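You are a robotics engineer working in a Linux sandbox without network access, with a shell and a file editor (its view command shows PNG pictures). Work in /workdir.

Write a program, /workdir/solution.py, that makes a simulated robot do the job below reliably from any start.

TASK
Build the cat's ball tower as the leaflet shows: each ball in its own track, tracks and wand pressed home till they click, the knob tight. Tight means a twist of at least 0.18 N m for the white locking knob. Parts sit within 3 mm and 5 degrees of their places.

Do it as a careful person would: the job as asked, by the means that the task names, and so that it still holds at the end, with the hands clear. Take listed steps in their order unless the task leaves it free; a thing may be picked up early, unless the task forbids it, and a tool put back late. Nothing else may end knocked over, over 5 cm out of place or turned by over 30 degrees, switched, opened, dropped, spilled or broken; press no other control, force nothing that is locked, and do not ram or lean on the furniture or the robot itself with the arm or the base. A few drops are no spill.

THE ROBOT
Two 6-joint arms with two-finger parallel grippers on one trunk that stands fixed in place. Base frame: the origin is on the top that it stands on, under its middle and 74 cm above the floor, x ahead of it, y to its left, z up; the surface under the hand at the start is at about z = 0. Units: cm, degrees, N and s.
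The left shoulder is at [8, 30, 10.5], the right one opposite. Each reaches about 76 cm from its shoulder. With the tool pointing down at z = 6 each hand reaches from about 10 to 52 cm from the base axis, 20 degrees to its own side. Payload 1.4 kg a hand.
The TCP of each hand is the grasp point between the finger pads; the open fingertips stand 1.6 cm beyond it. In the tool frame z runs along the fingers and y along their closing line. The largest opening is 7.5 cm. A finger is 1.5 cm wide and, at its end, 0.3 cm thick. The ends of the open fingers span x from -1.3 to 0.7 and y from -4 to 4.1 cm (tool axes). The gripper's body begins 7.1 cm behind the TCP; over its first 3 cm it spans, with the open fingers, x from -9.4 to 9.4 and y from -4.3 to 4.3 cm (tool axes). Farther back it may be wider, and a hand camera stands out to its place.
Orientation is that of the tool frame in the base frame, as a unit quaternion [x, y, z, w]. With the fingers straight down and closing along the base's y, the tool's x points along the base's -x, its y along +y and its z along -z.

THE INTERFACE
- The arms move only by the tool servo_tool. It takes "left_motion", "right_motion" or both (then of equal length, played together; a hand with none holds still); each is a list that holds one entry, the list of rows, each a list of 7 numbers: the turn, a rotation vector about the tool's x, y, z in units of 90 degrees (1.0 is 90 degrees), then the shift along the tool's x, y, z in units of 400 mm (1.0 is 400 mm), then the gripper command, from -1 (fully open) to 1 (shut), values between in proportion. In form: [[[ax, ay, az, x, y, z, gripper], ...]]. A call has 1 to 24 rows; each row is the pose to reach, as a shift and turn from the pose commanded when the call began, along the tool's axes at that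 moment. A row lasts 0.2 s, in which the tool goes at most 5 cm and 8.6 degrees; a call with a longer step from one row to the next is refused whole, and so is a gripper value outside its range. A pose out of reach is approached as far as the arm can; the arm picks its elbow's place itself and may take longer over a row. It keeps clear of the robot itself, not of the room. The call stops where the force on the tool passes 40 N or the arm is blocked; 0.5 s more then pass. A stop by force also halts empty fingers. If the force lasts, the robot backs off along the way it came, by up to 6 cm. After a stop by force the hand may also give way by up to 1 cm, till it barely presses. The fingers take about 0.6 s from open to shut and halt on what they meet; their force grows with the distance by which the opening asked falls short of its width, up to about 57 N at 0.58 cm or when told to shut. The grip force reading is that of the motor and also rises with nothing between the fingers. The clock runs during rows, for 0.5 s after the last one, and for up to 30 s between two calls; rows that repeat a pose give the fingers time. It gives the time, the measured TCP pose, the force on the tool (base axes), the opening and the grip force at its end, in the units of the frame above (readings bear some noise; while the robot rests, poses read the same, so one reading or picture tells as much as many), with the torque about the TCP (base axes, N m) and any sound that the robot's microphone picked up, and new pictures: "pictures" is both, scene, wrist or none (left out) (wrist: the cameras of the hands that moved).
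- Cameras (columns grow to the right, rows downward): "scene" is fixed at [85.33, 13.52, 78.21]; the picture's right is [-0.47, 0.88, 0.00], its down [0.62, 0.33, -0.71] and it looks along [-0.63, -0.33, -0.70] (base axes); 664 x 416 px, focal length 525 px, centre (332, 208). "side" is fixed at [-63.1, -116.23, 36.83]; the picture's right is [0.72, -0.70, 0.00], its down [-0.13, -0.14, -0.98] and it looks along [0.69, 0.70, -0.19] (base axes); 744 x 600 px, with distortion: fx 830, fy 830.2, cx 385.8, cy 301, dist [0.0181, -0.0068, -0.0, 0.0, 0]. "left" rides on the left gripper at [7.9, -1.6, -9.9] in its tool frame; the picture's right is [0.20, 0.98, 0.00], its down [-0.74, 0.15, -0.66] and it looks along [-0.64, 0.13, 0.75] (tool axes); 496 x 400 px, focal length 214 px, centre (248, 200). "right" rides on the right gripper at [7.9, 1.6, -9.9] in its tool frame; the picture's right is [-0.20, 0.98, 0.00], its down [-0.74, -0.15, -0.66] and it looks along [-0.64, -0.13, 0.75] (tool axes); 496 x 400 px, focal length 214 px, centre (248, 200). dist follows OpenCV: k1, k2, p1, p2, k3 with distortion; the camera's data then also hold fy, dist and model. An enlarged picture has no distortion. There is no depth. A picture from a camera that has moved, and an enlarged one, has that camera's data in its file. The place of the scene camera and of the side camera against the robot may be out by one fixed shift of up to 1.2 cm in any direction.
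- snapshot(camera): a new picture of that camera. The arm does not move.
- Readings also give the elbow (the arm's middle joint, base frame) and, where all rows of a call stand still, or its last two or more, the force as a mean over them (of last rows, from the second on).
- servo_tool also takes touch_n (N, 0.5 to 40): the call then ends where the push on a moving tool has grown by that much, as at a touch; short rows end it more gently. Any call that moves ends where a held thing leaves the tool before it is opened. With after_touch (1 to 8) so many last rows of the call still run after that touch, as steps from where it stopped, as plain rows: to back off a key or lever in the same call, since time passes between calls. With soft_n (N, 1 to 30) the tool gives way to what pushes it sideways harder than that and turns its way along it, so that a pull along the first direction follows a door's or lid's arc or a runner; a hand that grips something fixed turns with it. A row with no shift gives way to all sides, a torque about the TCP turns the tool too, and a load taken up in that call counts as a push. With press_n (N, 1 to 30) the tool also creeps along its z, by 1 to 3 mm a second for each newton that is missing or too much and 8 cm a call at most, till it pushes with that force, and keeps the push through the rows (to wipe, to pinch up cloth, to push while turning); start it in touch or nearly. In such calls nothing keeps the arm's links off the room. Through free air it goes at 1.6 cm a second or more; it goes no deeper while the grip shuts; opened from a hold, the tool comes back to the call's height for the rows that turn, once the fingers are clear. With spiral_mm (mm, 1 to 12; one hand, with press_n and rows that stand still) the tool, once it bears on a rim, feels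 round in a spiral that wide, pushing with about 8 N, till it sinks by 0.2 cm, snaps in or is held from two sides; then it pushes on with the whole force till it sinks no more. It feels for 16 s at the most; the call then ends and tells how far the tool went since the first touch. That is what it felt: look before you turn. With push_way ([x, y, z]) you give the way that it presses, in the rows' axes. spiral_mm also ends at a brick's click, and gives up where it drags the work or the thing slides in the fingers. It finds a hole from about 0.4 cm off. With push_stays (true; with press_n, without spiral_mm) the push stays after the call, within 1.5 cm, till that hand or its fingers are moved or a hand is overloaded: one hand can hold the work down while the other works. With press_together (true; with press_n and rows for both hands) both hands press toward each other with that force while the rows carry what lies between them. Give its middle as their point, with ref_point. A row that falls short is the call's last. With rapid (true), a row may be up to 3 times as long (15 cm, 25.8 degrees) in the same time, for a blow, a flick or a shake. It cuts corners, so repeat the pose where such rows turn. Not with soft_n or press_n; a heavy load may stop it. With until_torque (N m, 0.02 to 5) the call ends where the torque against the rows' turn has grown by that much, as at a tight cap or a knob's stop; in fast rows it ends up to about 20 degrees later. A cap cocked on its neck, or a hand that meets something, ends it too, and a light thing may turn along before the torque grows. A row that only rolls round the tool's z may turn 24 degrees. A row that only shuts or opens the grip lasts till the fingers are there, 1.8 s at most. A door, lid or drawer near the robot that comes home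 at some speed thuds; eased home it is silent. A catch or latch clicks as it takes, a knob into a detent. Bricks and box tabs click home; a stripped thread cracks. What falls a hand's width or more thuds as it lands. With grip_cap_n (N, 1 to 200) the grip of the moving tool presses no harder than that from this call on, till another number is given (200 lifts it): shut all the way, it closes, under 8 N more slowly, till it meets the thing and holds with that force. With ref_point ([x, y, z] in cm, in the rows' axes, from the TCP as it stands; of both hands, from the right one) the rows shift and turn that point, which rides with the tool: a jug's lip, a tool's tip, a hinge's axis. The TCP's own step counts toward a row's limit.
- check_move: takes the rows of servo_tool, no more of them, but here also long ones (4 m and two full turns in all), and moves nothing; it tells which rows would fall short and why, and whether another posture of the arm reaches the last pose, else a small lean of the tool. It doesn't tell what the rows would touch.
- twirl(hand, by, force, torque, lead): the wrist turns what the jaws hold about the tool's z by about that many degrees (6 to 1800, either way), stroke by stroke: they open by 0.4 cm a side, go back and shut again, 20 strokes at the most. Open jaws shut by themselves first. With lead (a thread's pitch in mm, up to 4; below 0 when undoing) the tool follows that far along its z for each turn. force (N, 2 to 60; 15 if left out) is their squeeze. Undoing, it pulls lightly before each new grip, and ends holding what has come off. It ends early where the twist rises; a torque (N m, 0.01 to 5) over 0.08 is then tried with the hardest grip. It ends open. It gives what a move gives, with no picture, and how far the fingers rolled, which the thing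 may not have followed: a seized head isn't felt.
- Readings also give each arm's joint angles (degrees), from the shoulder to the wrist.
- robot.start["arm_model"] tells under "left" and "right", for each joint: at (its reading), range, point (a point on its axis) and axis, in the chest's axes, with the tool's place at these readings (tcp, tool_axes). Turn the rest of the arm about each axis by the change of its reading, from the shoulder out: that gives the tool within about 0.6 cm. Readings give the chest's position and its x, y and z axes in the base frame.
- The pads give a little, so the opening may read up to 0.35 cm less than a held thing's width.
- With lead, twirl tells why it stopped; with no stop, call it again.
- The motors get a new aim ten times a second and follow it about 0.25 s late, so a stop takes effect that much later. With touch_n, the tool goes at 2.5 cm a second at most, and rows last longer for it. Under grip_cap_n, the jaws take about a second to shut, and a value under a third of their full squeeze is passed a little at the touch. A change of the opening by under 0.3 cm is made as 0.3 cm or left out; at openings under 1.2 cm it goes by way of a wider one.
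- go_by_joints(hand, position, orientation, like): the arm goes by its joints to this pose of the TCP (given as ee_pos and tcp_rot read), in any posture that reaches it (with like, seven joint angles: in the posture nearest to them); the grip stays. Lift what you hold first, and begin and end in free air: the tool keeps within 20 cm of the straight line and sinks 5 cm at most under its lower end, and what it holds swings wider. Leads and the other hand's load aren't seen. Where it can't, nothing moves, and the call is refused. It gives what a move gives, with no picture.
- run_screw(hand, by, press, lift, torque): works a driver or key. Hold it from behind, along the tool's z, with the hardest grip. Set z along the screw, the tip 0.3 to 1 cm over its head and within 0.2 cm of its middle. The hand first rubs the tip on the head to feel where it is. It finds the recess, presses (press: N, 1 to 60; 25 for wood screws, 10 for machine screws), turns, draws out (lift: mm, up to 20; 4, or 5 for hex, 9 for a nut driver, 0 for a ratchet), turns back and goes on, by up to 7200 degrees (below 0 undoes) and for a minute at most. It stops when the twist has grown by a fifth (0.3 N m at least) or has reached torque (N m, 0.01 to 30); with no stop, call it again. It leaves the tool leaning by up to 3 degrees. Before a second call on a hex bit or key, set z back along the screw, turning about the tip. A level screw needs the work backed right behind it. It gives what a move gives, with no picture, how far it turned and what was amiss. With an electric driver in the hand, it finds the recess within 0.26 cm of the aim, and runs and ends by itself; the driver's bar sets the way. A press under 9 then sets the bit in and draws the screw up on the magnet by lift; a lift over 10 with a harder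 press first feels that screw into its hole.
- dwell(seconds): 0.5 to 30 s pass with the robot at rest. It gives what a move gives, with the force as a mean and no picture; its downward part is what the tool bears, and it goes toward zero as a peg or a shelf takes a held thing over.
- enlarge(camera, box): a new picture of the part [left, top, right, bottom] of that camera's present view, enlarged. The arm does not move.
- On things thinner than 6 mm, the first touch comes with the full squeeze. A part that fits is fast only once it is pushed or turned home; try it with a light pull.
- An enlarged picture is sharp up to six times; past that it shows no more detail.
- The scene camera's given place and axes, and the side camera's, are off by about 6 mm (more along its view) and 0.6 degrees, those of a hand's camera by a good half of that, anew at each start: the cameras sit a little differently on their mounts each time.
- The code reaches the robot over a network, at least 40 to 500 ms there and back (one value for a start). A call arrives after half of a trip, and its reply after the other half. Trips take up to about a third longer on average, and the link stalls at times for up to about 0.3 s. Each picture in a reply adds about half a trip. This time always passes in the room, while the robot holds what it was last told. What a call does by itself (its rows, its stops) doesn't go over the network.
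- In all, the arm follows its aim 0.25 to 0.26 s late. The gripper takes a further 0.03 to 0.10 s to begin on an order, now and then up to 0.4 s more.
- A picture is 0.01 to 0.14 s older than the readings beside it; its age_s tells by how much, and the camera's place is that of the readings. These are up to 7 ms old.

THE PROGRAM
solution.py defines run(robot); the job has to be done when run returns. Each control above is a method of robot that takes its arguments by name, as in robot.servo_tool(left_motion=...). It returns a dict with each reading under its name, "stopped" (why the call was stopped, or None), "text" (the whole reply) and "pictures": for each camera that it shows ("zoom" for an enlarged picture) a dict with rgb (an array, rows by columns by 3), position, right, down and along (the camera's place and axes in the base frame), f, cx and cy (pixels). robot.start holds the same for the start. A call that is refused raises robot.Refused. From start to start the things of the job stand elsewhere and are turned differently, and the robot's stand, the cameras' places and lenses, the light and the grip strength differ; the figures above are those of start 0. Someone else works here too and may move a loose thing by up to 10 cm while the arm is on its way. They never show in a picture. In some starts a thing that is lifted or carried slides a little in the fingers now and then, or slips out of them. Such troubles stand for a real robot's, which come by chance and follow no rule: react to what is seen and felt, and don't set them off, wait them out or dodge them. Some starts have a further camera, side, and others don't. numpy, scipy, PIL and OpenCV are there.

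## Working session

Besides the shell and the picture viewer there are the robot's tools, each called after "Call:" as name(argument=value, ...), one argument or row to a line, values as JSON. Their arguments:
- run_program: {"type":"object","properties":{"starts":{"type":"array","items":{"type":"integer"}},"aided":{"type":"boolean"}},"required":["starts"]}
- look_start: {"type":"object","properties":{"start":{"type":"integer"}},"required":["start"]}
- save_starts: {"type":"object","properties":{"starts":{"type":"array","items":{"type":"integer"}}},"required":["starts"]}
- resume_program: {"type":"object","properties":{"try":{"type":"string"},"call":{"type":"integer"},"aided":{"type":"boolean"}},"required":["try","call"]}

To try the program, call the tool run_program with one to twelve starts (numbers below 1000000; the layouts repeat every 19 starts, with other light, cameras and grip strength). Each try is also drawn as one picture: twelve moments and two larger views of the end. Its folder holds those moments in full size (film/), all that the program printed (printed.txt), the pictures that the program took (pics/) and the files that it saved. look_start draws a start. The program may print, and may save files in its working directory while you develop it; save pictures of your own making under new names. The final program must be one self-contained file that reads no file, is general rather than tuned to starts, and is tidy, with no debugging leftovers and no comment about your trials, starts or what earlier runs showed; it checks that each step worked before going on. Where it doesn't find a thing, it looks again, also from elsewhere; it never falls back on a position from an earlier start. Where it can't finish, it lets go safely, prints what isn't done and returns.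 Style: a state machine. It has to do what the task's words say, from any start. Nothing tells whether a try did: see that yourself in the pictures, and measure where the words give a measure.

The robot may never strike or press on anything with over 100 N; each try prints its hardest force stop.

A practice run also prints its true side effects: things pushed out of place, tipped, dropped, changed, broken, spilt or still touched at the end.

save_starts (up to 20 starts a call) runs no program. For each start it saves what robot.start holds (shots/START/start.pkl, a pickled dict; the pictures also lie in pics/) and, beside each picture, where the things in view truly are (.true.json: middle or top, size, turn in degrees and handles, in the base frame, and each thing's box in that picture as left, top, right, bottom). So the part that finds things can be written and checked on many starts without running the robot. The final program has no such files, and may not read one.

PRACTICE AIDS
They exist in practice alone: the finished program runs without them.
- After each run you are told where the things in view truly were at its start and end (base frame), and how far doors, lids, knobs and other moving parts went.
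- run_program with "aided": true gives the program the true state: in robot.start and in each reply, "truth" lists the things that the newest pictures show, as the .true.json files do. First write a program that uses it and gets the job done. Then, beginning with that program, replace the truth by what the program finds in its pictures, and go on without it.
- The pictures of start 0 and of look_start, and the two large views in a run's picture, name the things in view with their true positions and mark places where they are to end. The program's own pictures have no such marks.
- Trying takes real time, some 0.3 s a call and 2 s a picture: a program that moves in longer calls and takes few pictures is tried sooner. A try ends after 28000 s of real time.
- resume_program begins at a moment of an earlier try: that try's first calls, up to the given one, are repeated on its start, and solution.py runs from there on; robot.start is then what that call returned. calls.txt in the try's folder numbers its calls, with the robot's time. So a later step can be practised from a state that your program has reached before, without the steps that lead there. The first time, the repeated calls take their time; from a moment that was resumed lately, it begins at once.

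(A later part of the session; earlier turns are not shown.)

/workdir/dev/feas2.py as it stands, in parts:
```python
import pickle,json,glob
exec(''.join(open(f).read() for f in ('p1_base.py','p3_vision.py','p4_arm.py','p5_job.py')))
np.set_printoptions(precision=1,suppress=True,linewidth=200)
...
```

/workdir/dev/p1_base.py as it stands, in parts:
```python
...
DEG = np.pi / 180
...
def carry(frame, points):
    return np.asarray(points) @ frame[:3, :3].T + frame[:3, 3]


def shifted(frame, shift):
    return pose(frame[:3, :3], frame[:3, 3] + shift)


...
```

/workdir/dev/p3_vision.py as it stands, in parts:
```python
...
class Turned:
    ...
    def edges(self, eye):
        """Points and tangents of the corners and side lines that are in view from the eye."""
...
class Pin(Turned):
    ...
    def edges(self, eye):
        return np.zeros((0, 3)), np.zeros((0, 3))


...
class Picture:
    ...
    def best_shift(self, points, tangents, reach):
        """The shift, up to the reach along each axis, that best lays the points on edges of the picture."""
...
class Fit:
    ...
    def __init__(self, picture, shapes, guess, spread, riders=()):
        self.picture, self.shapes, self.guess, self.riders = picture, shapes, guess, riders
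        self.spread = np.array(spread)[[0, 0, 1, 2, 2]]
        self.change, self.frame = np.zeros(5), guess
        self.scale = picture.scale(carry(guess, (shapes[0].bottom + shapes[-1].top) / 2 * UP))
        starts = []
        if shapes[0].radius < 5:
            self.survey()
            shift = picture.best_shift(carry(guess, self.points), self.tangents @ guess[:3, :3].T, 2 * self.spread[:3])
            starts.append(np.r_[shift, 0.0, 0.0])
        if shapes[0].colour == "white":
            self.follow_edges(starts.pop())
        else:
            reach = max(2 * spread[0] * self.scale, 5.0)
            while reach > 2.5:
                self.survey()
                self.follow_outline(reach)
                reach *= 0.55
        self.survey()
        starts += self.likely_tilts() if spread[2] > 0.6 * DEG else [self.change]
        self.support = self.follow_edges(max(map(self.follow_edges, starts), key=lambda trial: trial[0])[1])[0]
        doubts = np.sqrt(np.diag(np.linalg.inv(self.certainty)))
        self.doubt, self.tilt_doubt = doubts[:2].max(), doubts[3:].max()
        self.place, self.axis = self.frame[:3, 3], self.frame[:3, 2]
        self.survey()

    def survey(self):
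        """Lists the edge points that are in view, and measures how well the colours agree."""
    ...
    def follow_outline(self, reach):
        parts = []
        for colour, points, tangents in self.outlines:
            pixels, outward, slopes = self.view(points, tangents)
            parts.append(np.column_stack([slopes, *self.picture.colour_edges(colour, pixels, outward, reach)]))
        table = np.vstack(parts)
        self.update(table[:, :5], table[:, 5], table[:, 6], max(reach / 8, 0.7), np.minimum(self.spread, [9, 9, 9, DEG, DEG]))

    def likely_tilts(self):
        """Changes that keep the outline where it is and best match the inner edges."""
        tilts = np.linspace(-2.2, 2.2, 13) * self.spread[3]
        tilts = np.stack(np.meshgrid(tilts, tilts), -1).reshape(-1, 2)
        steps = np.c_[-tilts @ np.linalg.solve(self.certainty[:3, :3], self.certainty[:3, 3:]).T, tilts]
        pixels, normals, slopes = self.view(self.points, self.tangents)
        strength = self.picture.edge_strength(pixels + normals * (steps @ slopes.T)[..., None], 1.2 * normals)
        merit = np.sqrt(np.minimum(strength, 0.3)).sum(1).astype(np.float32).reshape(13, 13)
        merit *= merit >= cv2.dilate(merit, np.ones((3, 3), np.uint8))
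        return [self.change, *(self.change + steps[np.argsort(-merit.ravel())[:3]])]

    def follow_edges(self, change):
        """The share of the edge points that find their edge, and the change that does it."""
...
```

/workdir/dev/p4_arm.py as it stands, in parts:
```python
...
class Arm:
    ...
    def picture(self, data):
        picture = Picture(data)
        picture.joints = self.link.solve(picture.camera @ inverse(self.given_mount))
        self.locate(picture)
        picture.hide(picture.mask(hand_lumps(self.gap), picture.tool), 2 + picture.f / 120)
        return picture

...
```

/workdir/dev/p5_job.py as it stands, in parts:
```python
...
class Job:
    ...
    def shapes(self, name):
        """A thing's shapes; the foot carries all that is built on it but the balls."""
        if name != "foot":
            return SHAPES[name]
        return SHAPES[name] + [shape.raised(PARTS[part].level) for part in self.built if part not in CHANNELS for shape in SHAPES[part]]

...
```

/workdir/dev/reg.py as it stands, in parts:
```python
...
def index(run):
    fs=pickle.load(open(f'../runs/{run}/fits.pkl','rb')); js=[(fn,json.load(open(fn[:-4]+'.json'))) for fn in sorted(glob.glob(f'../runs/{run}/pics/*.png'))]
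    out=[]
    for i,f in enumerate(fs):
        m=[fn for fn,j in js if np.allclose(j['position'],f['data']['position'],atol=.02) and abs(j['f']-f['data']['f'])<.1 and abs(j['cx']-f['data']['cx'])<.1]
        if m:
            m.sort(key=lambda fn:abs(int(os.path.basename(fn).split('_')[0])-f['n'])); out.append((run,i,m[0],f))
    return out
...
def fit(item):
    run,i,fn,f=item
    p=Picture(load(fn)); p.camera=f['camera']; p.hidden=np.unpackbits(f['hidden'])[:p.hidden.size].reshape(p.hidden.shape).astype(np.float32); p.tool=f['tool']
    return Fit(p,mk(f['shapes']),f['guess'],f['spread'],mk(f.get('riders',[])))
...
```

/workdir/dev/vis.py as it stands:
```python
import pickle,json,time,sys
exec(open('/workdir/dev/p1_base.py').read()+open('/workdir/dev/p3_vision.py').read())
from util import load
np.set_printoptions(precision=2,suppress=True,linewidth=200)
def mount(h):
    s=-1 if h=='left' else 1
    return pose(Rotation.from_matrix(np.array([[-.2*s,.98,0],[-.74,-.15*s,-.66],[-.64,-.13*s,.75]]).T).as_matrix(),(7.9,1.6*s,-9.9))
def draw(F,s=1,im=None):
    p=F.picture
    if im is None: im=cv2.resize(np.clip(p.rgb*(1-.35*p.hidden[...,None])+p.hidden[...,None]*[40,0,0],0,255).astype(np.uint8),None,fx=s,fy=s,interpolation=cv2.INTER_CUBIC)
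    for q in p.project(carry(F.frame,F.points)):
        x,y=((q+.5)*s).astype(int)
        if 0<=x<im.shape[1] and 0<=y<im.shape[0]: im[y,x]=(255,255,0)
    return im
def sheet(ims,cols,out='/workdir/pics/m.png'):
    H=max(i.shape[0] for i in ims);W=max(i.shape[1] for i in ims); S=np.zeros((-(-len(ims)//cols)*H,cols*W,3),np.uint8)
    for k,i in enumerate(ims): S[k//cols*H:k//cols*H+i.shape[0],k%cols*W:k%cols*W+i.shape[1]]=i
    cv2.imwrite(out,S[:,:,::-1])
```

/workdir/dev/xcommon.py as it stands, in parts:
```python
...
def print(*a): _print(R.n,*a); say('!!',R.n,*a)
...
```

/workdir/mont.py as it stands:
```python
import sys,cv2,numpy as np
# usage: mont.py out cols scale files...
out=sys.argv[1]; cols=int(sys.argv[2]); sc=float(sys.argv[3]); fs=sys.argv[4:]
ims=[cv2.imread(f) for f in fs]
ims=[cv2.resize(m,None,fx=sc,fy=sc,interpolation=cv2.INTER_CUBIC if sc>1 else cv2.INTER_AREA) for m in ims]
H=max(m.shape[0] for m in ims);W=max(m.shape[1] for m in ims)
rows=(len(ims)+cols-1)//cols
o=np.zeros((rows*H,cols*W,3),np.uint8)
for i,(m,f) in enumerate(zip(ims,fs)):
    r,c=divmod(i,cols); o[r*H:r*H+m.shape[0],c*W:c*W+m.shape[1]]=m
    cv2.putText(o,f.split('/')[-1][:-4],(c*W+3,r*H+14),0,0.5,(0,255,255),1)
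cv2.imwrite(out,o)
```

```bash
cd /workdir/dev; cp p3_vision.py old/p3_vision_c.py; python - <<'EOF'
s=open('p3_vision.py').read()
old=s[s.index("        starts = []\n        if shapes[0].radius < 5:"):s.index("        doubts = np.sqrt(np.diag(np.linalg.inv(self.certainty)))")]
new='''        starts = [self.likely_shift(2 * self.spread[:3])]
        if shapes[0].colour == "white":
            self.follow_edges(starts.pop())
        else:
            reach = max(2 * spread[0] * self.scale, 5.0)
            while reach > 2.5:
                self.survey()
                self.follow_outline(reach)
                reach *= 0.55
            starts.append(self.likely_shift(np.minimum(2 * self.spread[:3], 0.8)))
        self.survey()
        starts += self.likely_tilts() if spread[2] > 0.6 * DEG else [self.change]
        self.support = self.follow_edges(max(map(self.follow_edges, starts), key=lambda trial: trial[0])[1])[0]
'''
s=s.replace(old,new)
s=s.replace('''    def likely_tilts(self):''','''    def likely_shift(self, reach):
        """A change without tilt, near the present one, that best matches all edges."""
        self.survey()
        level, few = shifted(self.guess, self.change[:3]), slice(None, None, 1 + len(self.points) // 170)
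        shift = self.picture.best_shift(carry(level, self.points[few]), self.tangents[few] @ level[:3, :3].T, reach)
        return np.r_[self.change[:3] + shift, 0.0, 0.0]

    def likely_tilts(self):''')
open('p3_vision.py','w').write(s)
EOF
export OMP_NUM_THREADS=1; time python reg.py /tmp/r1.pkl all 020_start4 020_start1 020_start3
```

```text
610 mean t 0.37 sup 0.641 -> 0.647
020_start4 5 11 orange1 sup 0.15 col 0.58 see -> 0.22 0.79 [0.12 0.87 1.47] [-1.42  0.05] [0.46 1.17]
020_start4 12 23 purple1 sup 0.51 col 0.94 see -> 0.51 0.92 [-0.12 -0.19 -0.33] [-0.36 -1.04] [ 1.89 -0.06]
020_start4 38 38 purple1 sup 0.39 col 0.97 see -> 0.51 0.95 [-0.09 -0.4   0.39] [-0.38  0.25] [1.07 0.14]
020_start4 40 41 purple1 sup 0.39 col 0.95 see -> 0.51 0.91 [-0.21 -0.27  0.22] [ 1.42 -1.22] [ 1.21 -0.41]
020_start4 42 45 purple1 sup 0.30 col 0.92 see -> 0.48 0.88 [-0.54 -0.48  0.11] [-2.67 -3.09] [0.74 0.22]
020_start4 47 60 purple1 sup 0.34 col 0.96 see -> 0.50 0.92 [-0.29 -0.3   0.17] [-0.17 -1.2 ] [0.66 0.1 ]
020_start4 49 62 purple1 sup 0.30 col 0.93 see -> 0.50 0.89 [-0.52 -0.47  0.14] [-2.46 -2.48] [0.68 0.49]
020_start4 54 77 purple1 sup 0.35 col 0.96 see -> 0.49 0.92 [-0.27 -0.28  0.16] [-0.21 -1.  ] [0.62 0.2 ]
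020_start4 56 80 purple1 sup 0.30 col 0.94 see -> 0.49 0.90 [-0.38 -0.44  0.2 ] [-1.03 -1.63] [0.6  0.61]
020_start4 61 99 purple1 sup 0.59 col 1.00 see -> 0.65 1.00 [ 0.21 -0.13  0.  ] [ 0. -0.] [ 0. -0.]
020_start4 105 217 blue1 sup 0.39 col 0.92 seen -> 0.70 0.90 [-0.09 -0.01 -0.03] [0.97 0.34] [-0.11  0.12]
020_start4 114 236 blue1 sup 0.56 col 0.94 seen -> 0.66 0.94 [-0.01  0.    0.  ] [ 0.56 -0.96] [ 0.52 -0.99]
020_start4 166 536 red3 sup 0.76 col 0.93 seen  -> 0.71 0.93 [-0. -0.  0.] [0.66 0.55] [0.67 0.56]
020_start4 167 539 red3 sup 0.70 col 0.92 seen  -> 0.63 0.92 [ 0.  0. -0.] [0.31 0.51] [0.3  0.51]
020_start4 186 574 red3 sup 0.67 col 0.93 seen  -> 0.71 0.93 [ 0.02 -0.01  0.  ] [-1.68 -2.3 ] [-1.89 -2.25]
020_start4 219 648 red3 sup 0.73 col 0.92 seen  -> 0.68 0.92 [ 0.  0. -0.] [0.44 0.12] [0.45 0.12]
020_start1 44 70 purple1 sup 0.49 col 0.87 see -> 0.53 0.76 [0.37 0.16 0.  ] [0.01 0.  ] [0.01 0.  ]
020_start1 107 250 purple3 sup 0.44 col 0.97 se -> 0.45 0.97 [-0.2  -0.15  0.01] [-1.55 -0.22] [-0.25  0.79]
020_start1 149 538 red3 sup 0.58 col 0.85 seen  -> 0.71 0.89 [ 0.05 -0.2   0.  ] [0.2  0.26] [-0.07  1.64]
020_start1 150 541 red3 sup 0.52 col 0.79 seen  -> 0.47 0.79 [ 0.    0.01 -0.  ] [0.1  0.08] [0.09 0.04]
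020_start1 166 567 red3 sup 0.81 col 0.82 seen  -> 0.70 0.82 [0.   0.01 0.  ] [0.29 0.64] [0.24 0.55]
020_start1 169 577 red3 sup 0.80 col 0.89 seen  -> 0.73 0.89 [0. 0. 0.] [0.43 0.06] [0.42 0.03]
020_start3 5 11 orange1 sup 0.18 col 0.87 see -> 0.17 0.78 [ 0.38 -0.59 -0.06] [1.27 1.17] [ 0.17 -0.5 ]
020_start3 6 11 orange1 sup 0.16 col 0.91 see -> 0.19 0.83 [ 0.3  -0.77 -0.51] [ 0.18 -1.68] [ 0.41 -0.17]
020_start3 7 11 orange1 sup 0.25 col 0.86 see -> 0.26 0.82 [-1.01 -0.16 -0.95] [ 0.34 -4.33] [1.37 0.62]
020_start3 91 193 blue1 sup 0.39 col 0.82 seen -> 0.62 0.78 [-0.1  -0.03 -0.03] [0.69 0.23] [-0.74 -0.23]
020_start3 95 193 blue1 sup 0.25 col 0.70 seen -> 0.28 0.69 [-0.16  0.02  0.11] [-13.2   -6.32] [-12.99  -5.15]
020_start3 96 193 blue1 sup 0.14 col 0.83 seen -> 0.17 0.87 [-0.58 -0.64 -0.63] [15.74  6.43] [18.46  7.03]
020_start3 97 193 blue1 sup 0.23 col 0.71 seen -> 0.29 0.73 [ 0.09  0.85 -0.25] [-19.06  -6.93] [-20.02  -8.61]
020_start3 99 195 blue1 sup 0.43 col 0.76 seen -> 0.61 0.74 [-0.07 -0.01 -0.01] [ 0.39 -0.1 ] [-0.31 -0.14]
020_start3 102 195 blue1 sup 0.21 col 0.81 seen -> 0.23 0.79 [0.04 0.02 0.22] [7.38 3.79] [7.86 3.08]
020_start3 103 195 blue1 sup 0.24 col 0.73 seen -> 0.25 0.67 [-0.6  -0.54  0.7 ] [-9.09 -6.26] [-10.63  -2.85]
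020_start3 104 195 blue1 sup 0.14 col 0.72 seen -> 0.16 0.54 [-0.06  0.11  0.91] [17.43 10.  ] [19.28  7.88]
020_start3 105 195 blue1 sup 0.18 col 0.70 seen -> 0.25 0.68 [-0.32  0.    0.26] [-18.43  -7.69] [-18.98  -8.88]
020_start3 107 197 blue1 sup 0.44 col 0.80 seen -> 0.60 0.78 [-0.07 -0.02 -0.01] [0.19 0.1 ] [-0.49  0.02]
020_start3 111 197 blue1 sup 0.22 col 0.72 seen -> 0.30 0.69 [-0.49  0.03  0.66] [-10.88  -4.11] [-11.98  -6.2 ]
020_start3 112 197 blue1 sup 0.14 col 0.82 seen -> 0.15 0.85 [-0.62 -0.78 -0.52] [16.19  7.23] [18.45  8.66]
020_start3 113 197 blue1 sup 0.23 col 0.71 seen -> 0.25 0.72 [-0.1   0.68 -0.32] [-19.    -7.83] [-17.11  -8.07]
020_start3 115 199 blue1 sup 0.44 col 0.79 seen -> 0.62 0.77 [-0.07 -0.01 -0.01] [-1.12 -0.67] [-1.75 -0.61]
020_start3 117 199 blue1 sup 0.36 col 0.77 seen -> 0.45 0.74 [-0.01  0.02  0.01] [-2.18 -2.57] [-5.09 -1.62]
020_start3 120 199 blue1 sup 0.13 col 0.81 seen -> 0.17 0.81 [-0.99 -0.58 -0.12] [15.7   7.04] [16.77  8.16]
020_start3 121 199 blue1 sup 0.19 col 0.73 seen -> 0.26 0.71 [-0.39  0.33  0.13] [-19.34  -9.71] [-19.08  -9.26]
020_start3 123 204 blue1 sup 0.42 col 0.80 seen -> 0.62 0.76 [-0.09 -0.03 -0.04] [-0.18  0.04] [-1.67 -0.44]
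020_start3 127 204 blue1 sup 0.25 col 0.69 seen -> 0.30 0.68 [-0.12  0.03  0.  ] [-14.08  -7.4 ] [-13.09  -6.01]
020_start3 128 204 blue1 sup 0.14 col 0.81 seen -> 0.17 0.86 [-0.78 -0.33 -0.51] [15.11  6.67] [18.1   7.87]
020_start3 129 204 blue1 sup 0.21 col 0.70 seen -> 0.27 0.71 [-0.3   0.69 -0.09] [-18.81  -8.89] [-19.8   -9.77]
020_start3 133 209 blue1 sup 0.41 col 0.81 seen -> 0.46 0.74 [-0.04 -0.02  0.08] [-0.27 -0.13] [-5.22 -1.66]
020_start3 136 209 blue1 sup 0.15 col 0.76 seen -> 0.26 0.50 [0.02 0.04 0.84] [17.7   7.83] [20.8   7.59]
020_start3 137 209 blue1 sup 0.22 col 0.71 seen -> 0.34 0.67 [-0.98 -0.02  0.93] [-18.19  -7.57] [-16.96  -7.93]
020_start3 139 211 blue1 sup 0.41 col 0.82 seen -> 0.62 0.78 [-0.1  -0.03 -0.03] [0.62 0.07] [-0.96 -0.36]
020_start3 141 211 blue1 sup 0.35 col 0.81 seen -> 0.44 0.75 [-0.02  0.03 -0.02] [-0.24  0.72] [-4.58 -1.4 ]
020_start3 143 211 blue1 sup 0.18 col 0.72 seen -> 0.33 0.73 [ 0.2   0.31 -0.87] [-10.96  -4.23] [-9.31 -4.56]
020_start3 144 211 blue1 sup 0.17 col 0.89 seen -> 0.18 0.90 [-0.27 -0.01  0.02] [16.22  7.16] [18.8   8.15]
020_start3 145 211 blue1 sup 0.24 col 0.71 seen -> 0.29 0.72 [-0.09  0.7  -0.26] [-17.5   -6.09] [-18.17  -8.75]
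020_start3 147 215 blue1 sup 0.50 col 0.86 seen -> 0.72 0.83 [-0.07 -0.02 -0.05] [1.24 0.49] [-0.09  0.09]
020_start3 193 501 red3 sup 0.84 col 0.87 seen  -> 0.76 0.87 [-0. -0.  0.] [0.18 0.09] [0.19 0.11]
020_start3 194 504 red3 sup 0.73 col 0.88 seen  -> 0.65 0.88 [-0.  0. -0.] [0.07 0.21] [0.07 0.21]
020_start3 210 528 red3 sup 0.80 col 0.82 seen  -> 0.75 0.82 [ 0.01  0.01 -0.  ] [-0.13 -0.24] [-0.28 -0.29]
020_start3 213 539 red3 sup 0.81 col 0.87 seen  -> 0.75 0.87 [ 0. -0.  0.] [ 0.47 -0.02] [ 0.43 -0.04]
real	1m54.103s
user	3m26.481s
sys	0m17.093s
```

```bash
cd /workdir/dev; cat > shf.py <<'EOF'
from reg import *
run=sys.argv[1]; its={x[1]:x for x in index(run)}; ims=[]
for i in map(int,sys.argv[2:]):
    F=fit(its[i]); print(i,'sup %.2f col %.2f sd %.2f %.2f'%(F.support,F.colour,F.doubt,F.tilt_doubt/DEG),F.place,np.degrees(F.axis[:2]),F.change[:3]); ims.append(draw(F,1.6))
sheet(ims,2,'/tmp/m.png')
EOF
python shf.py 020_start3 91 123 133 147; grep -n "cover" ../runs/020_start3/say.txt | cut -c1-170 | head -40
```

```text
91 sup 0.62 col 0.78 sd 0.01 0.13 [ 24.04 -22.19  19.07] [-0.74 -0.23] [-0.02 -0.02 -0.08]
123 sup 0.62 col 0.76 sd 0.01 0.12 [ 24.16 -21.77  16.84] [-1.67 -0.44] [-0.05 -0.01  0.04]
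133 sup 0.46 col 0.74 sd 0.02 0.27 [ 24.4  -21.74  16.47] [-5.22 -1.66] [-0.23 -0.1  -0.06]
147 sup 0.72 col 0.83 sd 0.01 0.11 [ 24.37 -21.68  14.06] [-0.09  0.09] [ 0.07  0.06 -0.05]
172:176 STATE approach cover right 26 0 t 275.8
176:185 STATE grasp cover right 26 0 t 289.7
177:190 STATE carry_over cover right 26 0 t 297.9
186:   offset [-0.17 -0.37  5.06] aim [0. 0.] [('cover', [23.4, -22.3, 20.1], 1, -122.0), ('foot', [23.7, -21.9, 3.0], 0, -168.0)]
187:193 STATE align cover right 26 0 t 305.4
196:   offset [-0.02 -0.08  3.7 ] aim [0. 0.] [('cover', [23.6, -22.0, 18.8], 0, -121.0), ('foot', [23.7, -21.9, 3.0], 0, -168.0)]
205:   offset [0.03 0.03 3.3 ] aim [0. 0.] [('cover', [23.6, -21.9, 18.4], 0, -121.0), ('foot', [23.7, -21.9, 3.0], 0, -168.0)]
206:197 STATE insert cover right 26 0 t 309.5
215:   offset [-0.    0.11  2.74] aim [0. 0.] [('cover', [23.6, -21.8, 17.8], 2, -121.0), ('foot', [23.7, -21.9, 3.0], 0, -168.0)]
224:   offset [-0.11 -0.01  2.76] aim [ 0.   -0.08] [('cover', [23.5, -21.9, 17.8], 2, -121.0), ('foot', [23.7, -21.9, 3.0], 0, -168.0)]
233:   offset [0.12 0.02 2.28] aim [ 0.08 -0.04] [('cover', [23.7, -21.9, 17.4], 2, -121.0), ('foot', [23.7, -21.9, 3.0], 0, -168.0)]
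234:209 STATE lay_cover cover right 26 0 t 326.1
243:   offset [0.16 0.06 0.16] aim [0.12 0.02] [('cover', [23.8, -21.9, 15.2], 1, -121.0), ('foot', [23.7, -21.9, 3.0], 0, -168.0)]
244:212 STATE release cover right 26 0 t 332.5
245:214 STATE verify cover right 26 0 t 335.8
248:215 STATE choose cover right 26 0 t 335.8
```

View /tmp/m.png

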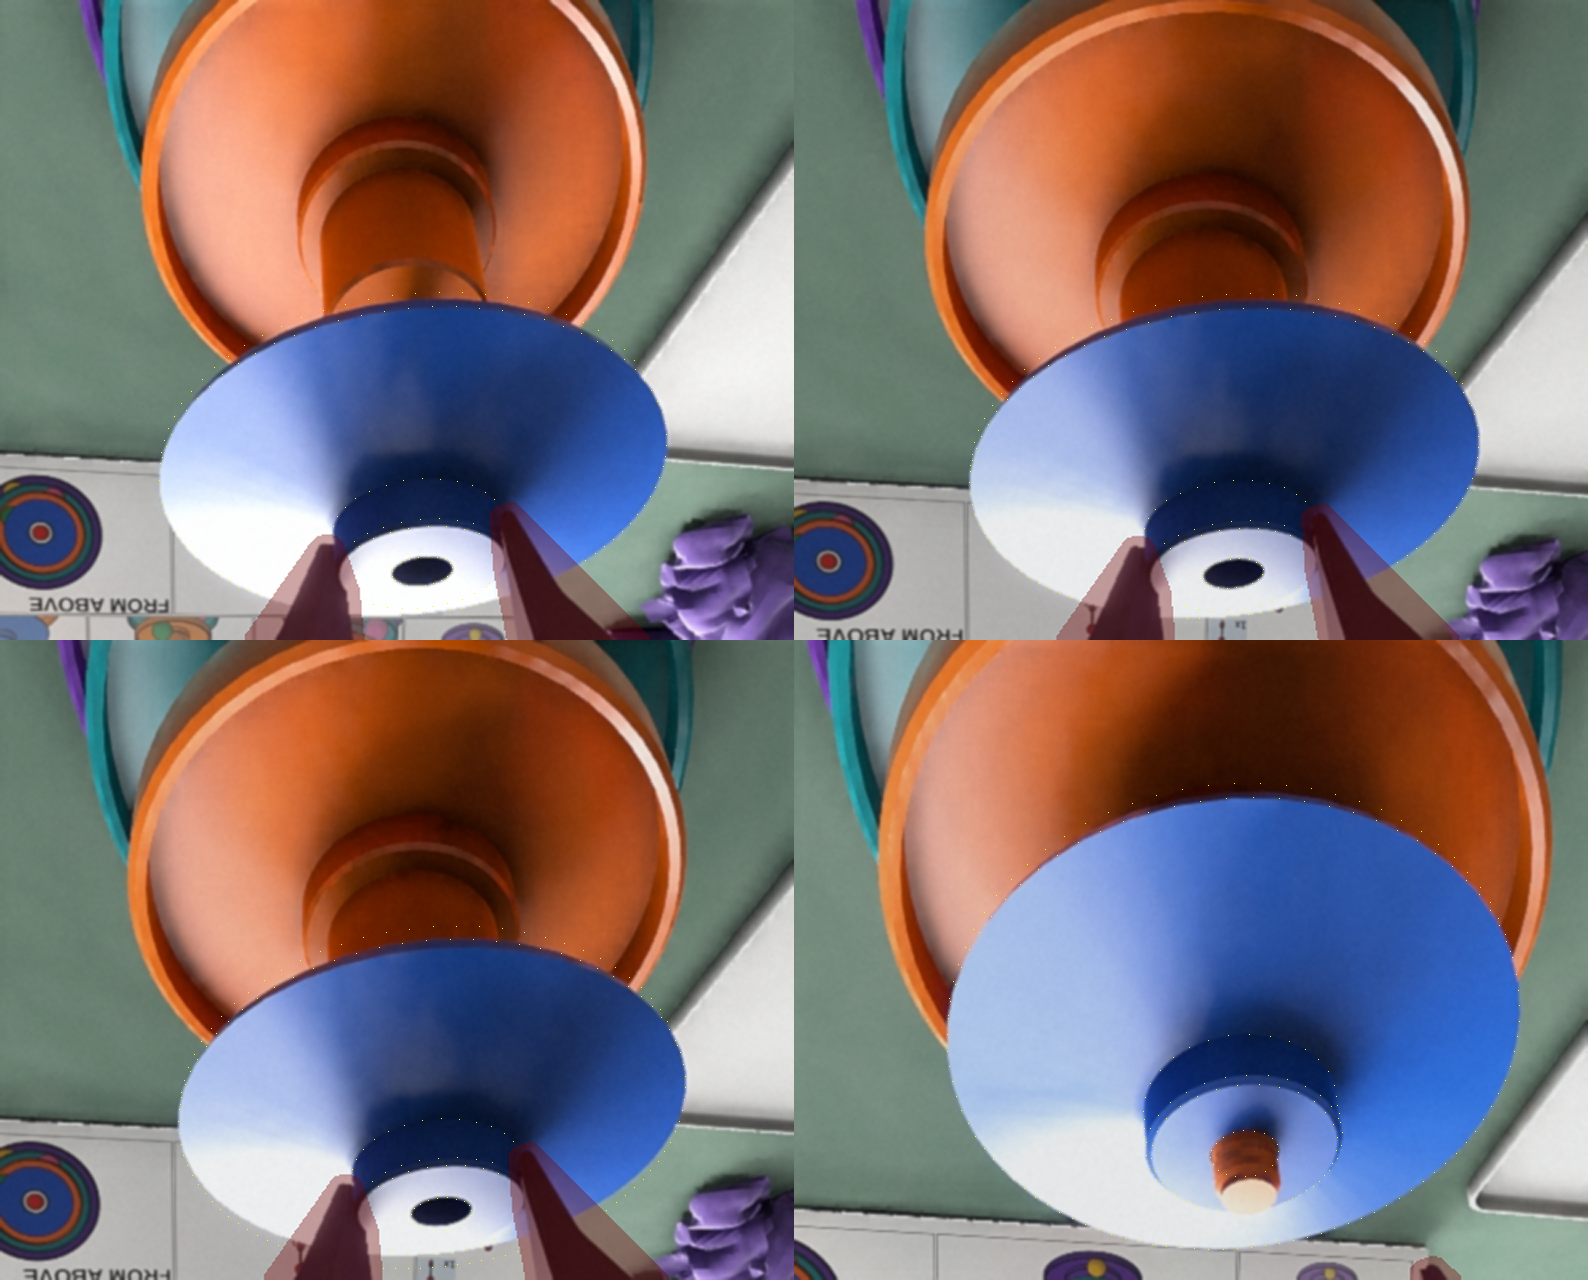

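```bash
cd /workdir/runs; for r in 020_start4 020_start1 020_start3; do echo == $r; awk '/STATE carry_over wand/{p=1} p' $r/say.txt | grep -v "call {}" | grep -v "blue1" | sed -e "s/, ('foot'.*//" -e 's/seen [0-9.]* //' -e 's/chg.*//' | cut -c1-130 | head -64; done
```

```text
== 020_start4
542 STATE carry_over wand right 30 0 t 1066.6
  fit168 545 red3 sup 0.70 col 0.93 sd 0.03 0.45 [31.09 -5.35 20.25] axis [0.83 0.44] 
  fit170 545 white1 sup 0.70 col 0.69 sd 0.08 0.25 [31.2  -5.47  0.04] axis [-0.06 -0.05] 
   offset [0.02 0.19 2.89] aim [0. 0.] [('wand', [32.4, -5.7, 25.1], 0, -30.0)
545 STATE align wand right 30 0 t 1074.4
  fit171 549 red3 sup 0.69 col 0.92 sd 0.03 0.39 [31.19 -5.42 19.63] axis [-0.72 -0.79] 
  fit173 549 white1 sup 0.70 col 0.69 sd 0.08 0.25 [31.28 -5.52  0.04] axis [-0.06 -0.07] 
   offset [-0.02  0.15  2.23] aim [0. 0.] [('wand', [32.3, -5.8, 24.4], 1, -30.0)
  fit174 551 red3 sup 0.68 col 0.92 sd 0.03 0.41 [31.36 -5.54 18.88] axis [0.75 0.95] 
  fit176 551 white1 sup 0.72 col 0.65 sd 0.08 0.26 [31.44 -5.63  0.02] axis [-0.03 -0.02] 
   offset [-0.05  0.09  1.48] aim [0. 0.] [('wand', [32.3, -5.7, 23.7], 0, -30.0)
551 STATE insert wand right 30 0 t 1082.7
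  fit177 553 red3 sup 0.65 col 0.93 sd 0.03 0.38 [31.23 -5.61 18.12] axis [0.12 0.31] 
  fit179 553 white1 sup 0.70 col 0.65 sd 0.08 0.26 [31.33 -5.57  0.05] axis [-0.07 -0.08] 
   offset [-0.1   0.    0.67] aim [0. 0.] [('wand', [32.2, -5.9, 22.9], 1, -30.0)
553 STATE press_home wand right 30 0 t 1086.6
!! 566 press_home: the wand did not click
566 STATE align wand right 30 0 t 1111.3
  fit180 568 red3 sup 0.71 col 0.94 sd 0.03 0.41 [31.28 -5.56 19.44] axis [0.46 0.5 ] 
  fit182 568 white1 sup 0.70 col 0.63 sd 0.08 0.25 [31.41 -5.58  0.03] axis [-0.07 -0.06] 
   offset [-0.09  0.03  2.02] aim [0. 0.] [('wand', [32.2, -5.9, 24.3], 1, -30.0)
  fit183 572 red3 sup 0.68 col 0.95 sd 0.03 0.38 [31.36 -5.55 18.8 ] axis [0.01 0.02] 
  fit185 572 white1 sup 0.73 col 0.63 sd 0.08 0.26 [31.38 -5.61  0.06] axis [-0.04 -0.08] 
   offset [-0.05  0.07  1.32] aim [0. 0.] [('wand', [32.2, -5.9, 23.6], 1, -30.0)
572 STATE insert wand right 30 0 t 1118.5
  fit186 574 red3 sup 0.67 col 0.93 sd 0.03 0.44 [31.28 -5.6  18.21] axis [-1.68 -2.3 ] 
  fit188 574 white1 sup 0.73 col 0.63 sd 0.08 0.26 [31.37 -5.6   0.02] axis [-0.08 -0.07] 
   offset [-0.07  0.03  0.81] aim [0. 0.] [('wand', [32.2, -6.0, 22.9], 2, -30.0)
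  fit189 579 red3 sup 0.68 col 0.91 sd 0.04 0.50 [31.46 -5.87 18.19] axis [0.35 0.73] 
  fit191 579 white1 sup 0.71 col 0.49 sd 0.08 0.26 [31.3  -5.49  0.07] axis [-0.04 -0.14] 
   offset [ 0.18 -0.33  0.71] aim [ 0.08 -0.04] [('wand', [32.5, -6.1, 22.9], 1, -30.0)
579 STATE press_home wand right 30 0 t 1130.9
!! 592 press_home: the wand did not click
592 STATE align wand right 30 0 t 1155.6
  fit192 596 red3 sup 0.71 col 0.93 sd 0.03 0.41 [31.29 -5.63 19.64] axis [-0.47 -0.73] 
  fit194 596 white1 sup 0.70 col 0.61 sd 0.08 0.26 [31.31 -5.46  0.03] axis [-0.02 -0.06] 
   offset [ 0.   -0.18  2.23] aim [0. 0.] [('wand', [32.4, -6.0, 24.4], 0, -30.0)
  fit195 600 red3 sup 0.68 col 0.92 sd 0.03 0.49 [31.36 -5.61 18.84] axis [0.87 1.3 ] 
  fit197 600 white1 sup 0.73 col 0.60 sd 0.08 0.26 [31.46 -5.57  0.08] axis [-0.11 -0.04] 
   offset [-0.05 -0.01  1.3 ] aim [0. 0.] [('wand', [32.3, -5.8, 23.5], 1, -30.0)
600 STATE insert wand right 30 0 t 1165.9
  fit198 602 red3 sup 0.70 col 0.95 sd 0.03 0.38 [31.34 -5.43 18.11] axis [0.2  0.31] 
  fit200 602 white1 sup 0.72 col 0.60 sd 0.08 0.26 [31.39 -5.51  0.02] axis [-0.1 -0.1] 
   offset [-0.03  0.12  0.7 ] aim [0. 0.] [('wand', [32.2, -5.8, 22.9], 1, -30.0)
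602 STATE press_home wand right 30 0 t 1169.5
!! 615 press_home: the wand did not click
615 STATE align wand right 30 0 t 1194.2
  fit201 619 red3 sup 0.65 col 0.93 sd 0.03 0.41 [31.32 -5.52 19.31] axis [0.58 0.52] 
  fit203 619 white1 sup 0.72 col 0.54 sd 0.08 0.25 [31.48 -5.62  0.04] axis [-0.01 -0.04] 
   offset [-0.15  0.1   1.88] aim [0. 0.] [('wand', [32.1, -5.9, 24.2], 1, -29.0)
  fit204 622 red3 sup 0.69 col 0.93 sd 0.03 0.47 [31.36 -5.7  18.96] axis [-0.62 -1.17] 
  fit206 622 white1 sup 0.72 col 0.59 sd 0.08 0.26 [31.3  -5.48  0.07] axis [-0.   -0.05] 
   offset [ 0.04 -0.19  1.5 ] aim [0. 0.] [('wand', [32.3, -6.2, 23.7], 2, -30.0)
  fit207 625 red3 sup 0.70 col 0.93 sd 0.03 0.38 [31.23 -5.56 18.9 ] axis [-0.61 -0.59] 
  fit209 625 white1 sup 0.72 col 0.65 sd 0.08 0.25 [31.26 -5.43  0.03] axis [-0.05 -0.07] 
   offset [-0.03 -0.11  1.49] aim [0. 0.] [('wand', [32.3, -6.0, 23.6], 1, -30.0)
625 STATE insert wand right 30 0 t 1207.1
  fit210 627 red3 sup 0.68 col 0.93 sd 0.03 0.53 [31.27 -5.39 18.15] axis [-0.19 -0.05] 
  fit212 627 white1 sup 0.70 col 0.61 sd 0.08 0.26 [31.21 -5.37  0.01] axis [-0.06 -0.09] 
   offset [0.08 0.01 0.78] aim [0. 0.] [('wand', [32.4, -5.8, 22.9], 1, -30.0)
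  fit213 632 red3 sup 0.69 col 0.92 sd 0.03 0.51 [31.09 -5.43 18.26] axis [-0.22 -0.01] 
  fit215 632 white1 sup 0.71 col 0.56 sd 0.08 0.26 [31.31 -5.45  0.07] axis [-0.05 -0.09] 
   offset [-0.22  0.05  0.76] aim [-0.08  0.  ] [('wand', [32.1, -5.7, 22.9], 1, -29.0)
  fit216 637 red3 sup 0.66 col 0.90 sd 0.03 0.47 [31.42 -5.32 18.11] axis [-0.63 -0.89] 
== 020_start1
546 STATE carry_over wand right 40 0 t 1014.0
  fit151 549 red3 sup 0.81 col 0.81 sd 0.02 0.58 [24.78 12.63 21.47] axis [ 0.55 -0.54] 
  fit153 549 white1 sup 0.76 col 0.29 sd 0.10 0.26 [25.6  12.85  0.23] axis [-0.19  0.05] 
   offset [-0.76 -0.24  3.84] aim [0. 0.] [('wand', [24.3, 11.9, 26.0], 2, -33.0)
549 STATE align wand right 40 0 t 1022.1
  fit154 553 red3 sup 0.79 col 0.85 sd 0.02 0.49 [25.7  12.73 19.58] axis [-0.08  1.16] 
  fit156 553 white1 sup 0.83 col 0.28 sd 0.07 0.22 [25.3  12.76  0.07] axis [-0.06 -0.04] 
   offset [-0.01 -0.12  1.94] aim [0. 0.] [('wand', [24.9, 12.2, 24.0], 1, -34.0)
  fit157 557 red3 sup 0.80 col 0.87 sd 0.03 0.56 [25.22 12.58 19.52] axis [-0.52 -0.94] 
  fit159 557 white1 sup 0.83 col 0.30 sd 0.07 0.22 [25.19 12.93  0.09] axis [-0.05 -0.1 ] 
   offset [ 0.04 -0.32  2.03] aim [0. 0.] [('wand', [24.9, 11.9, 24.0], 2, -32.0)
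  fit160 561 red3 sup 0.78 col 0.86 sd 0.03 0.55 [25.22 12.8  19.13] axis [ 0.06 -0.01] 
  fit162 561 white1 sup 0.82 col 0.25 sd 0.07 0.22 [25.12 12.91  0.01] axis [-0.03 -0.01] 
   offset [ 0.11 -0.1   1.72] aim [0. 0.] [('wand', [24.9, 12.1, 23.7], 1, -32.0)
561 STATE insert wand right 40 0 t 1039.1
  fit163 563 red3 sup 0.78 col 0.84 sd 0.02 0.52 [25.13 12.75 18.38] axis [-0.16  0.09] 
  fit165 563 white1 sup 0.81 col 0.16 sd 0.07 0.23 [25.05 13.   -0.  ] axis [0.07 0.01] 
   offset [ 0.03 -0.25  0.96] aim [0. 0.] [('wand', [24.9, 12.0, 22.9], 1, -32.0)
  fit166 567 red3 sup 0.81 col 0.82 sd 0.02 0.51 [25.08 13.08 17.55] axis [0.29 0.64] 
  fit168 567 white1 sup 0.81 col 0.18 sd 0.07 0.23 [25.   12.99 -0.02] axis [ 0.07 -0.01] 
   offset [0.04 0.08 0.13] aim [0. 0.] [('wand', [24.9, 12.4, 22.1], 1, -32.0)
567 STATE press_home wand right 40 0 t 1049.5
574 STATE release wand right 40 0 t 1062.3
576 STATE verify wand right 40 0 t 1066.2
  fit169 577 red3 sup 0.80 col 0.89 sd 0.02 0.22 [25.1  13.05 17.31] axis [0.43 0.06] 
  fit171 577 white1 sup 0.67 col 0.36 sd 0.10 0.27 [24.95 12.8   0.11] axis [ 0.08 -0.1 ] 
577 STATE choose wand right 40 0 t 1066.2
577 STATE finish None right 40 0 t 1066.2
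!! 580 The ball tower is built.
== 020_start3
507 STATE carry_over wand right 44 0 t 793.3
  fit195 510 red3 sup 0.81 col 0.86 sd 0.03 0.65 [ 24.14 -21.1   20.47] axis [-1.75 -0.68] 
  fit197 510 white1 sup 0.79 col 0.67 sd 0.10 0.24 [ 24.41 -21.59  -0.01] axis [-0.03 -0.02] 
   offset [-0.26  0.5   3.08] aim [0. 0.] [('wand', [23.2, -21.3, 25.1], 1, -5.0)
510 STATE align wand right 44 0 t 801.9
  fit198 514 red3 sup 0.80 col 0.84 sd 0.03 0.60 [ 24.54 -21.55  19.38] axis [-0.75  0.09] 
  fit200 514 white1 sup 0.80 col 0.58 sd 0.08 0.23 [ 24.42 -21.54  -0.03] axis [-0.04 -0.03] 
   offset [ 0.14 -0.01  2.  ] aim [0. 0.] [('wand', [23.7, -21.8, 24.0], 1, -7.0)
  fit201 517 red3 sup 0.81 col 0.85 sd 0.03 0.61 [ 24.27 -21.55  18.8 ] axis [ 1.19 -0.21] 
  fit203 517 white1 sup 0.82 col 0.53 sd 0.07 0.24 [ 24.46 -21.54   0.04] axis [-0.04  0.01] 
   offset [-0.13  0.    1.4 ] aim [0. 0.] [('wand', [23.6, -21.8, 23.4], 2, -7.0)
517 STATE insert wand right 44 0 t 809.6
  fit204 519 red3 sup 0.80 col 0.83 sd 0.03 0.58 [ 24.46 -21.45  18.31] axis [-0.64 -1.62] 
  fit206 519 white1 sup 0.81 col 0.45 sd 0.07 0.23 [ 24.52 -21.52   0.  ] axis [-0.03  0.04] 
   offset [-0.02  0.08  0.96] aim [0. 0.] [('wand', [23.6, -21.8, 22.9], 1, -7.0)
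  fit207 523 red3 sup 0.79 col 0.84 sd 0.03 0.61 [ 24.77 -21.52  18.29] axis [-2.31 -0.05] 
  fit209 523 white1 sup 0.83 col 0.48 sd 0.07 0.23 [ 24.52 -21.51   0.02] axis [-0.02 -0.01] 
   offset [0.25 0.01 0.88] aim [ 0.   -0.08] [('wand', [23.8, -21.7, 22.8], 1, -7.0)
  fit210 528 red3 sup 0.80 col 0.82 sd 0.03 0.57 [ 24.59 -21.5   18.01] axis [-0.13 -0.24] 
  fit212 528 white1 sup 0.82 col 0.46 sd 0.07 0.24 [ 24.47 -21.5    0.04] axis [-0.03 -0.06] 
   offset [0.13 0.01 0.57] aim [ 0.   -0.08] [('wand', [23.8, -21.7, 22.5], 1, -7.0)
528 STATE press_home wand right 44 0 t 825.1
536 STATE release wand right 44 0 t 837.8
538 STATE verify wand right 44 0 t 841.4
  fit213 539 red3 sup 0.81 col 0.87 sd 0.02 0.23 [ 24.66 -21.53  17.37] axis [ 0.47 -0.02] 
  fit215 539 white1 sup 0.72 col 0.78 sd 0.11 0.29 [ 24.48 -21.63   0.09] axis [0.04 0.08] 
539 STATE choose wand right 44 0 t 841.4
539 STATE finish None right 44 0 t 841.4
!! 541 The ball tower is built.
```

```bash
cd /workdir; awk '/STATE carry_over wand/{p=1} p' runs/020_start4/say.txt | grep -v "call {}" | grep -v "blue1" | sed -e 's/seen [0-9.]* //' -e 's/chg.*//' | cut -c1-170 | tail -22; python mont.py /tmp/m.png 3 1.2 runs/020_start4/fit177.jpg runs/020_start4/fit178.jpg runs/020_start4/fit179.jpg runs/020_start1/fit163.jpg runs/020_start1/fit164.jpg runs/020_start1/fit165.jpg
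```

```text
   offset [ 0.04 -0.19  1.5 ] aim [0. 0.] [('wand', [32.3, -6.2, 23.7], 2, -30.0), ('foot', [32.6, -5.7, 3.0], 0, 75.0)]
  fit207 625 red3 sup 0.70 col 0.93 sd 0.03 0.38 [31.23 -5.56 18.9 ] axis [-0.61 -0.59] 
  fit209 625 white1 sup 0.72 col 0.65 sd 0.08 0.25 [31.26 -5.43  0.03] axis [-0.05 -0.07] 
   offset [-0.03 -0.11  1.49] aim [0. 0.] [('wand', [32.3, -6.0, 23.6], 1, -30.0), ('foot', [32.6, -5.7, 3.0], 0, 75.0)]
625 STATE insert wand right 30 0 t 1207.1
  fit210 627 red3 sup 0.68 col 0.93 sd 0.03 0.53 [31.27 -5.39 18.15] axis [-0.19 -0.05] 
  fit212 627 white1 sup 0.70 col 0.61 sd 0.08 0.26 [31.21 -5.37  0.01] axis [-0.06 -0.09] 
   offset [0.08 0.01 0.78] aim [0. 0.] [('wand', [32.4, -5.8, 22.9], 1, -30.0), ('foot', [32.6, -5.7, 3.0], 0, 75.0)]
  fit213 632 red3 sup 0.69 col 0.92 sd 0.03 0.51 [31.09 -5.43 18.26] axis [-0.22 -0.01] 
  fit215 632 white1 sup 0.71 col 0.56 sd 0.08 0.26 [31.31 -5.45  0.07] axis [-0.05 -0.09] 
   offset [-0.22  0.05  0.76] aim [-0.08  0.  ] [('wand', [32.1, -5.7, 22.9], 1, -29.0), ('foot', [32.6, -5.7, 3.0], 0, 75.0)]
  fit216 637 red3 sup 0.66 col 0.90 sd 0.03 0.47 [31.42 -5.32 18.11] axis [-0.63 -0.89] 
  fit218 637 white1 sup 0.71 col 0.59 sd 0.08 0.26 [31.28 -5.47  0.05] axis [-0.07 -0.09] 
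   offset [0.15 0.19 0.65] aim [-0.04 -0.08] [('wand', [32.5, -5.6, 22.8], 0, -30.0), ('foot', [32.6, -5.7, 3.0], 0, 75.0)]
637 STATE press_home wand right 30 0 t 1227.2
645 STATE release wand right 30 0 t 1242.9
647 STATE verify wand right 30 0 t 1247.1
  fit219 648 red3 sup 0.73 col 0.92 sd 0.02 0.17 [31.5  -5.23 17.18] axis [0.44 0.12] 
  fit221 648 white1 sup 0.62 col 0.72 sd 0.09 0.24 [31.35 -5.37  0.02] axis [-0.1  -0.03] 
648 STATE choose wand right 30 0 t 1247.1
648 STATE finish None right 30 0 t 1247.1
!! 650 The ball tower is built.
```

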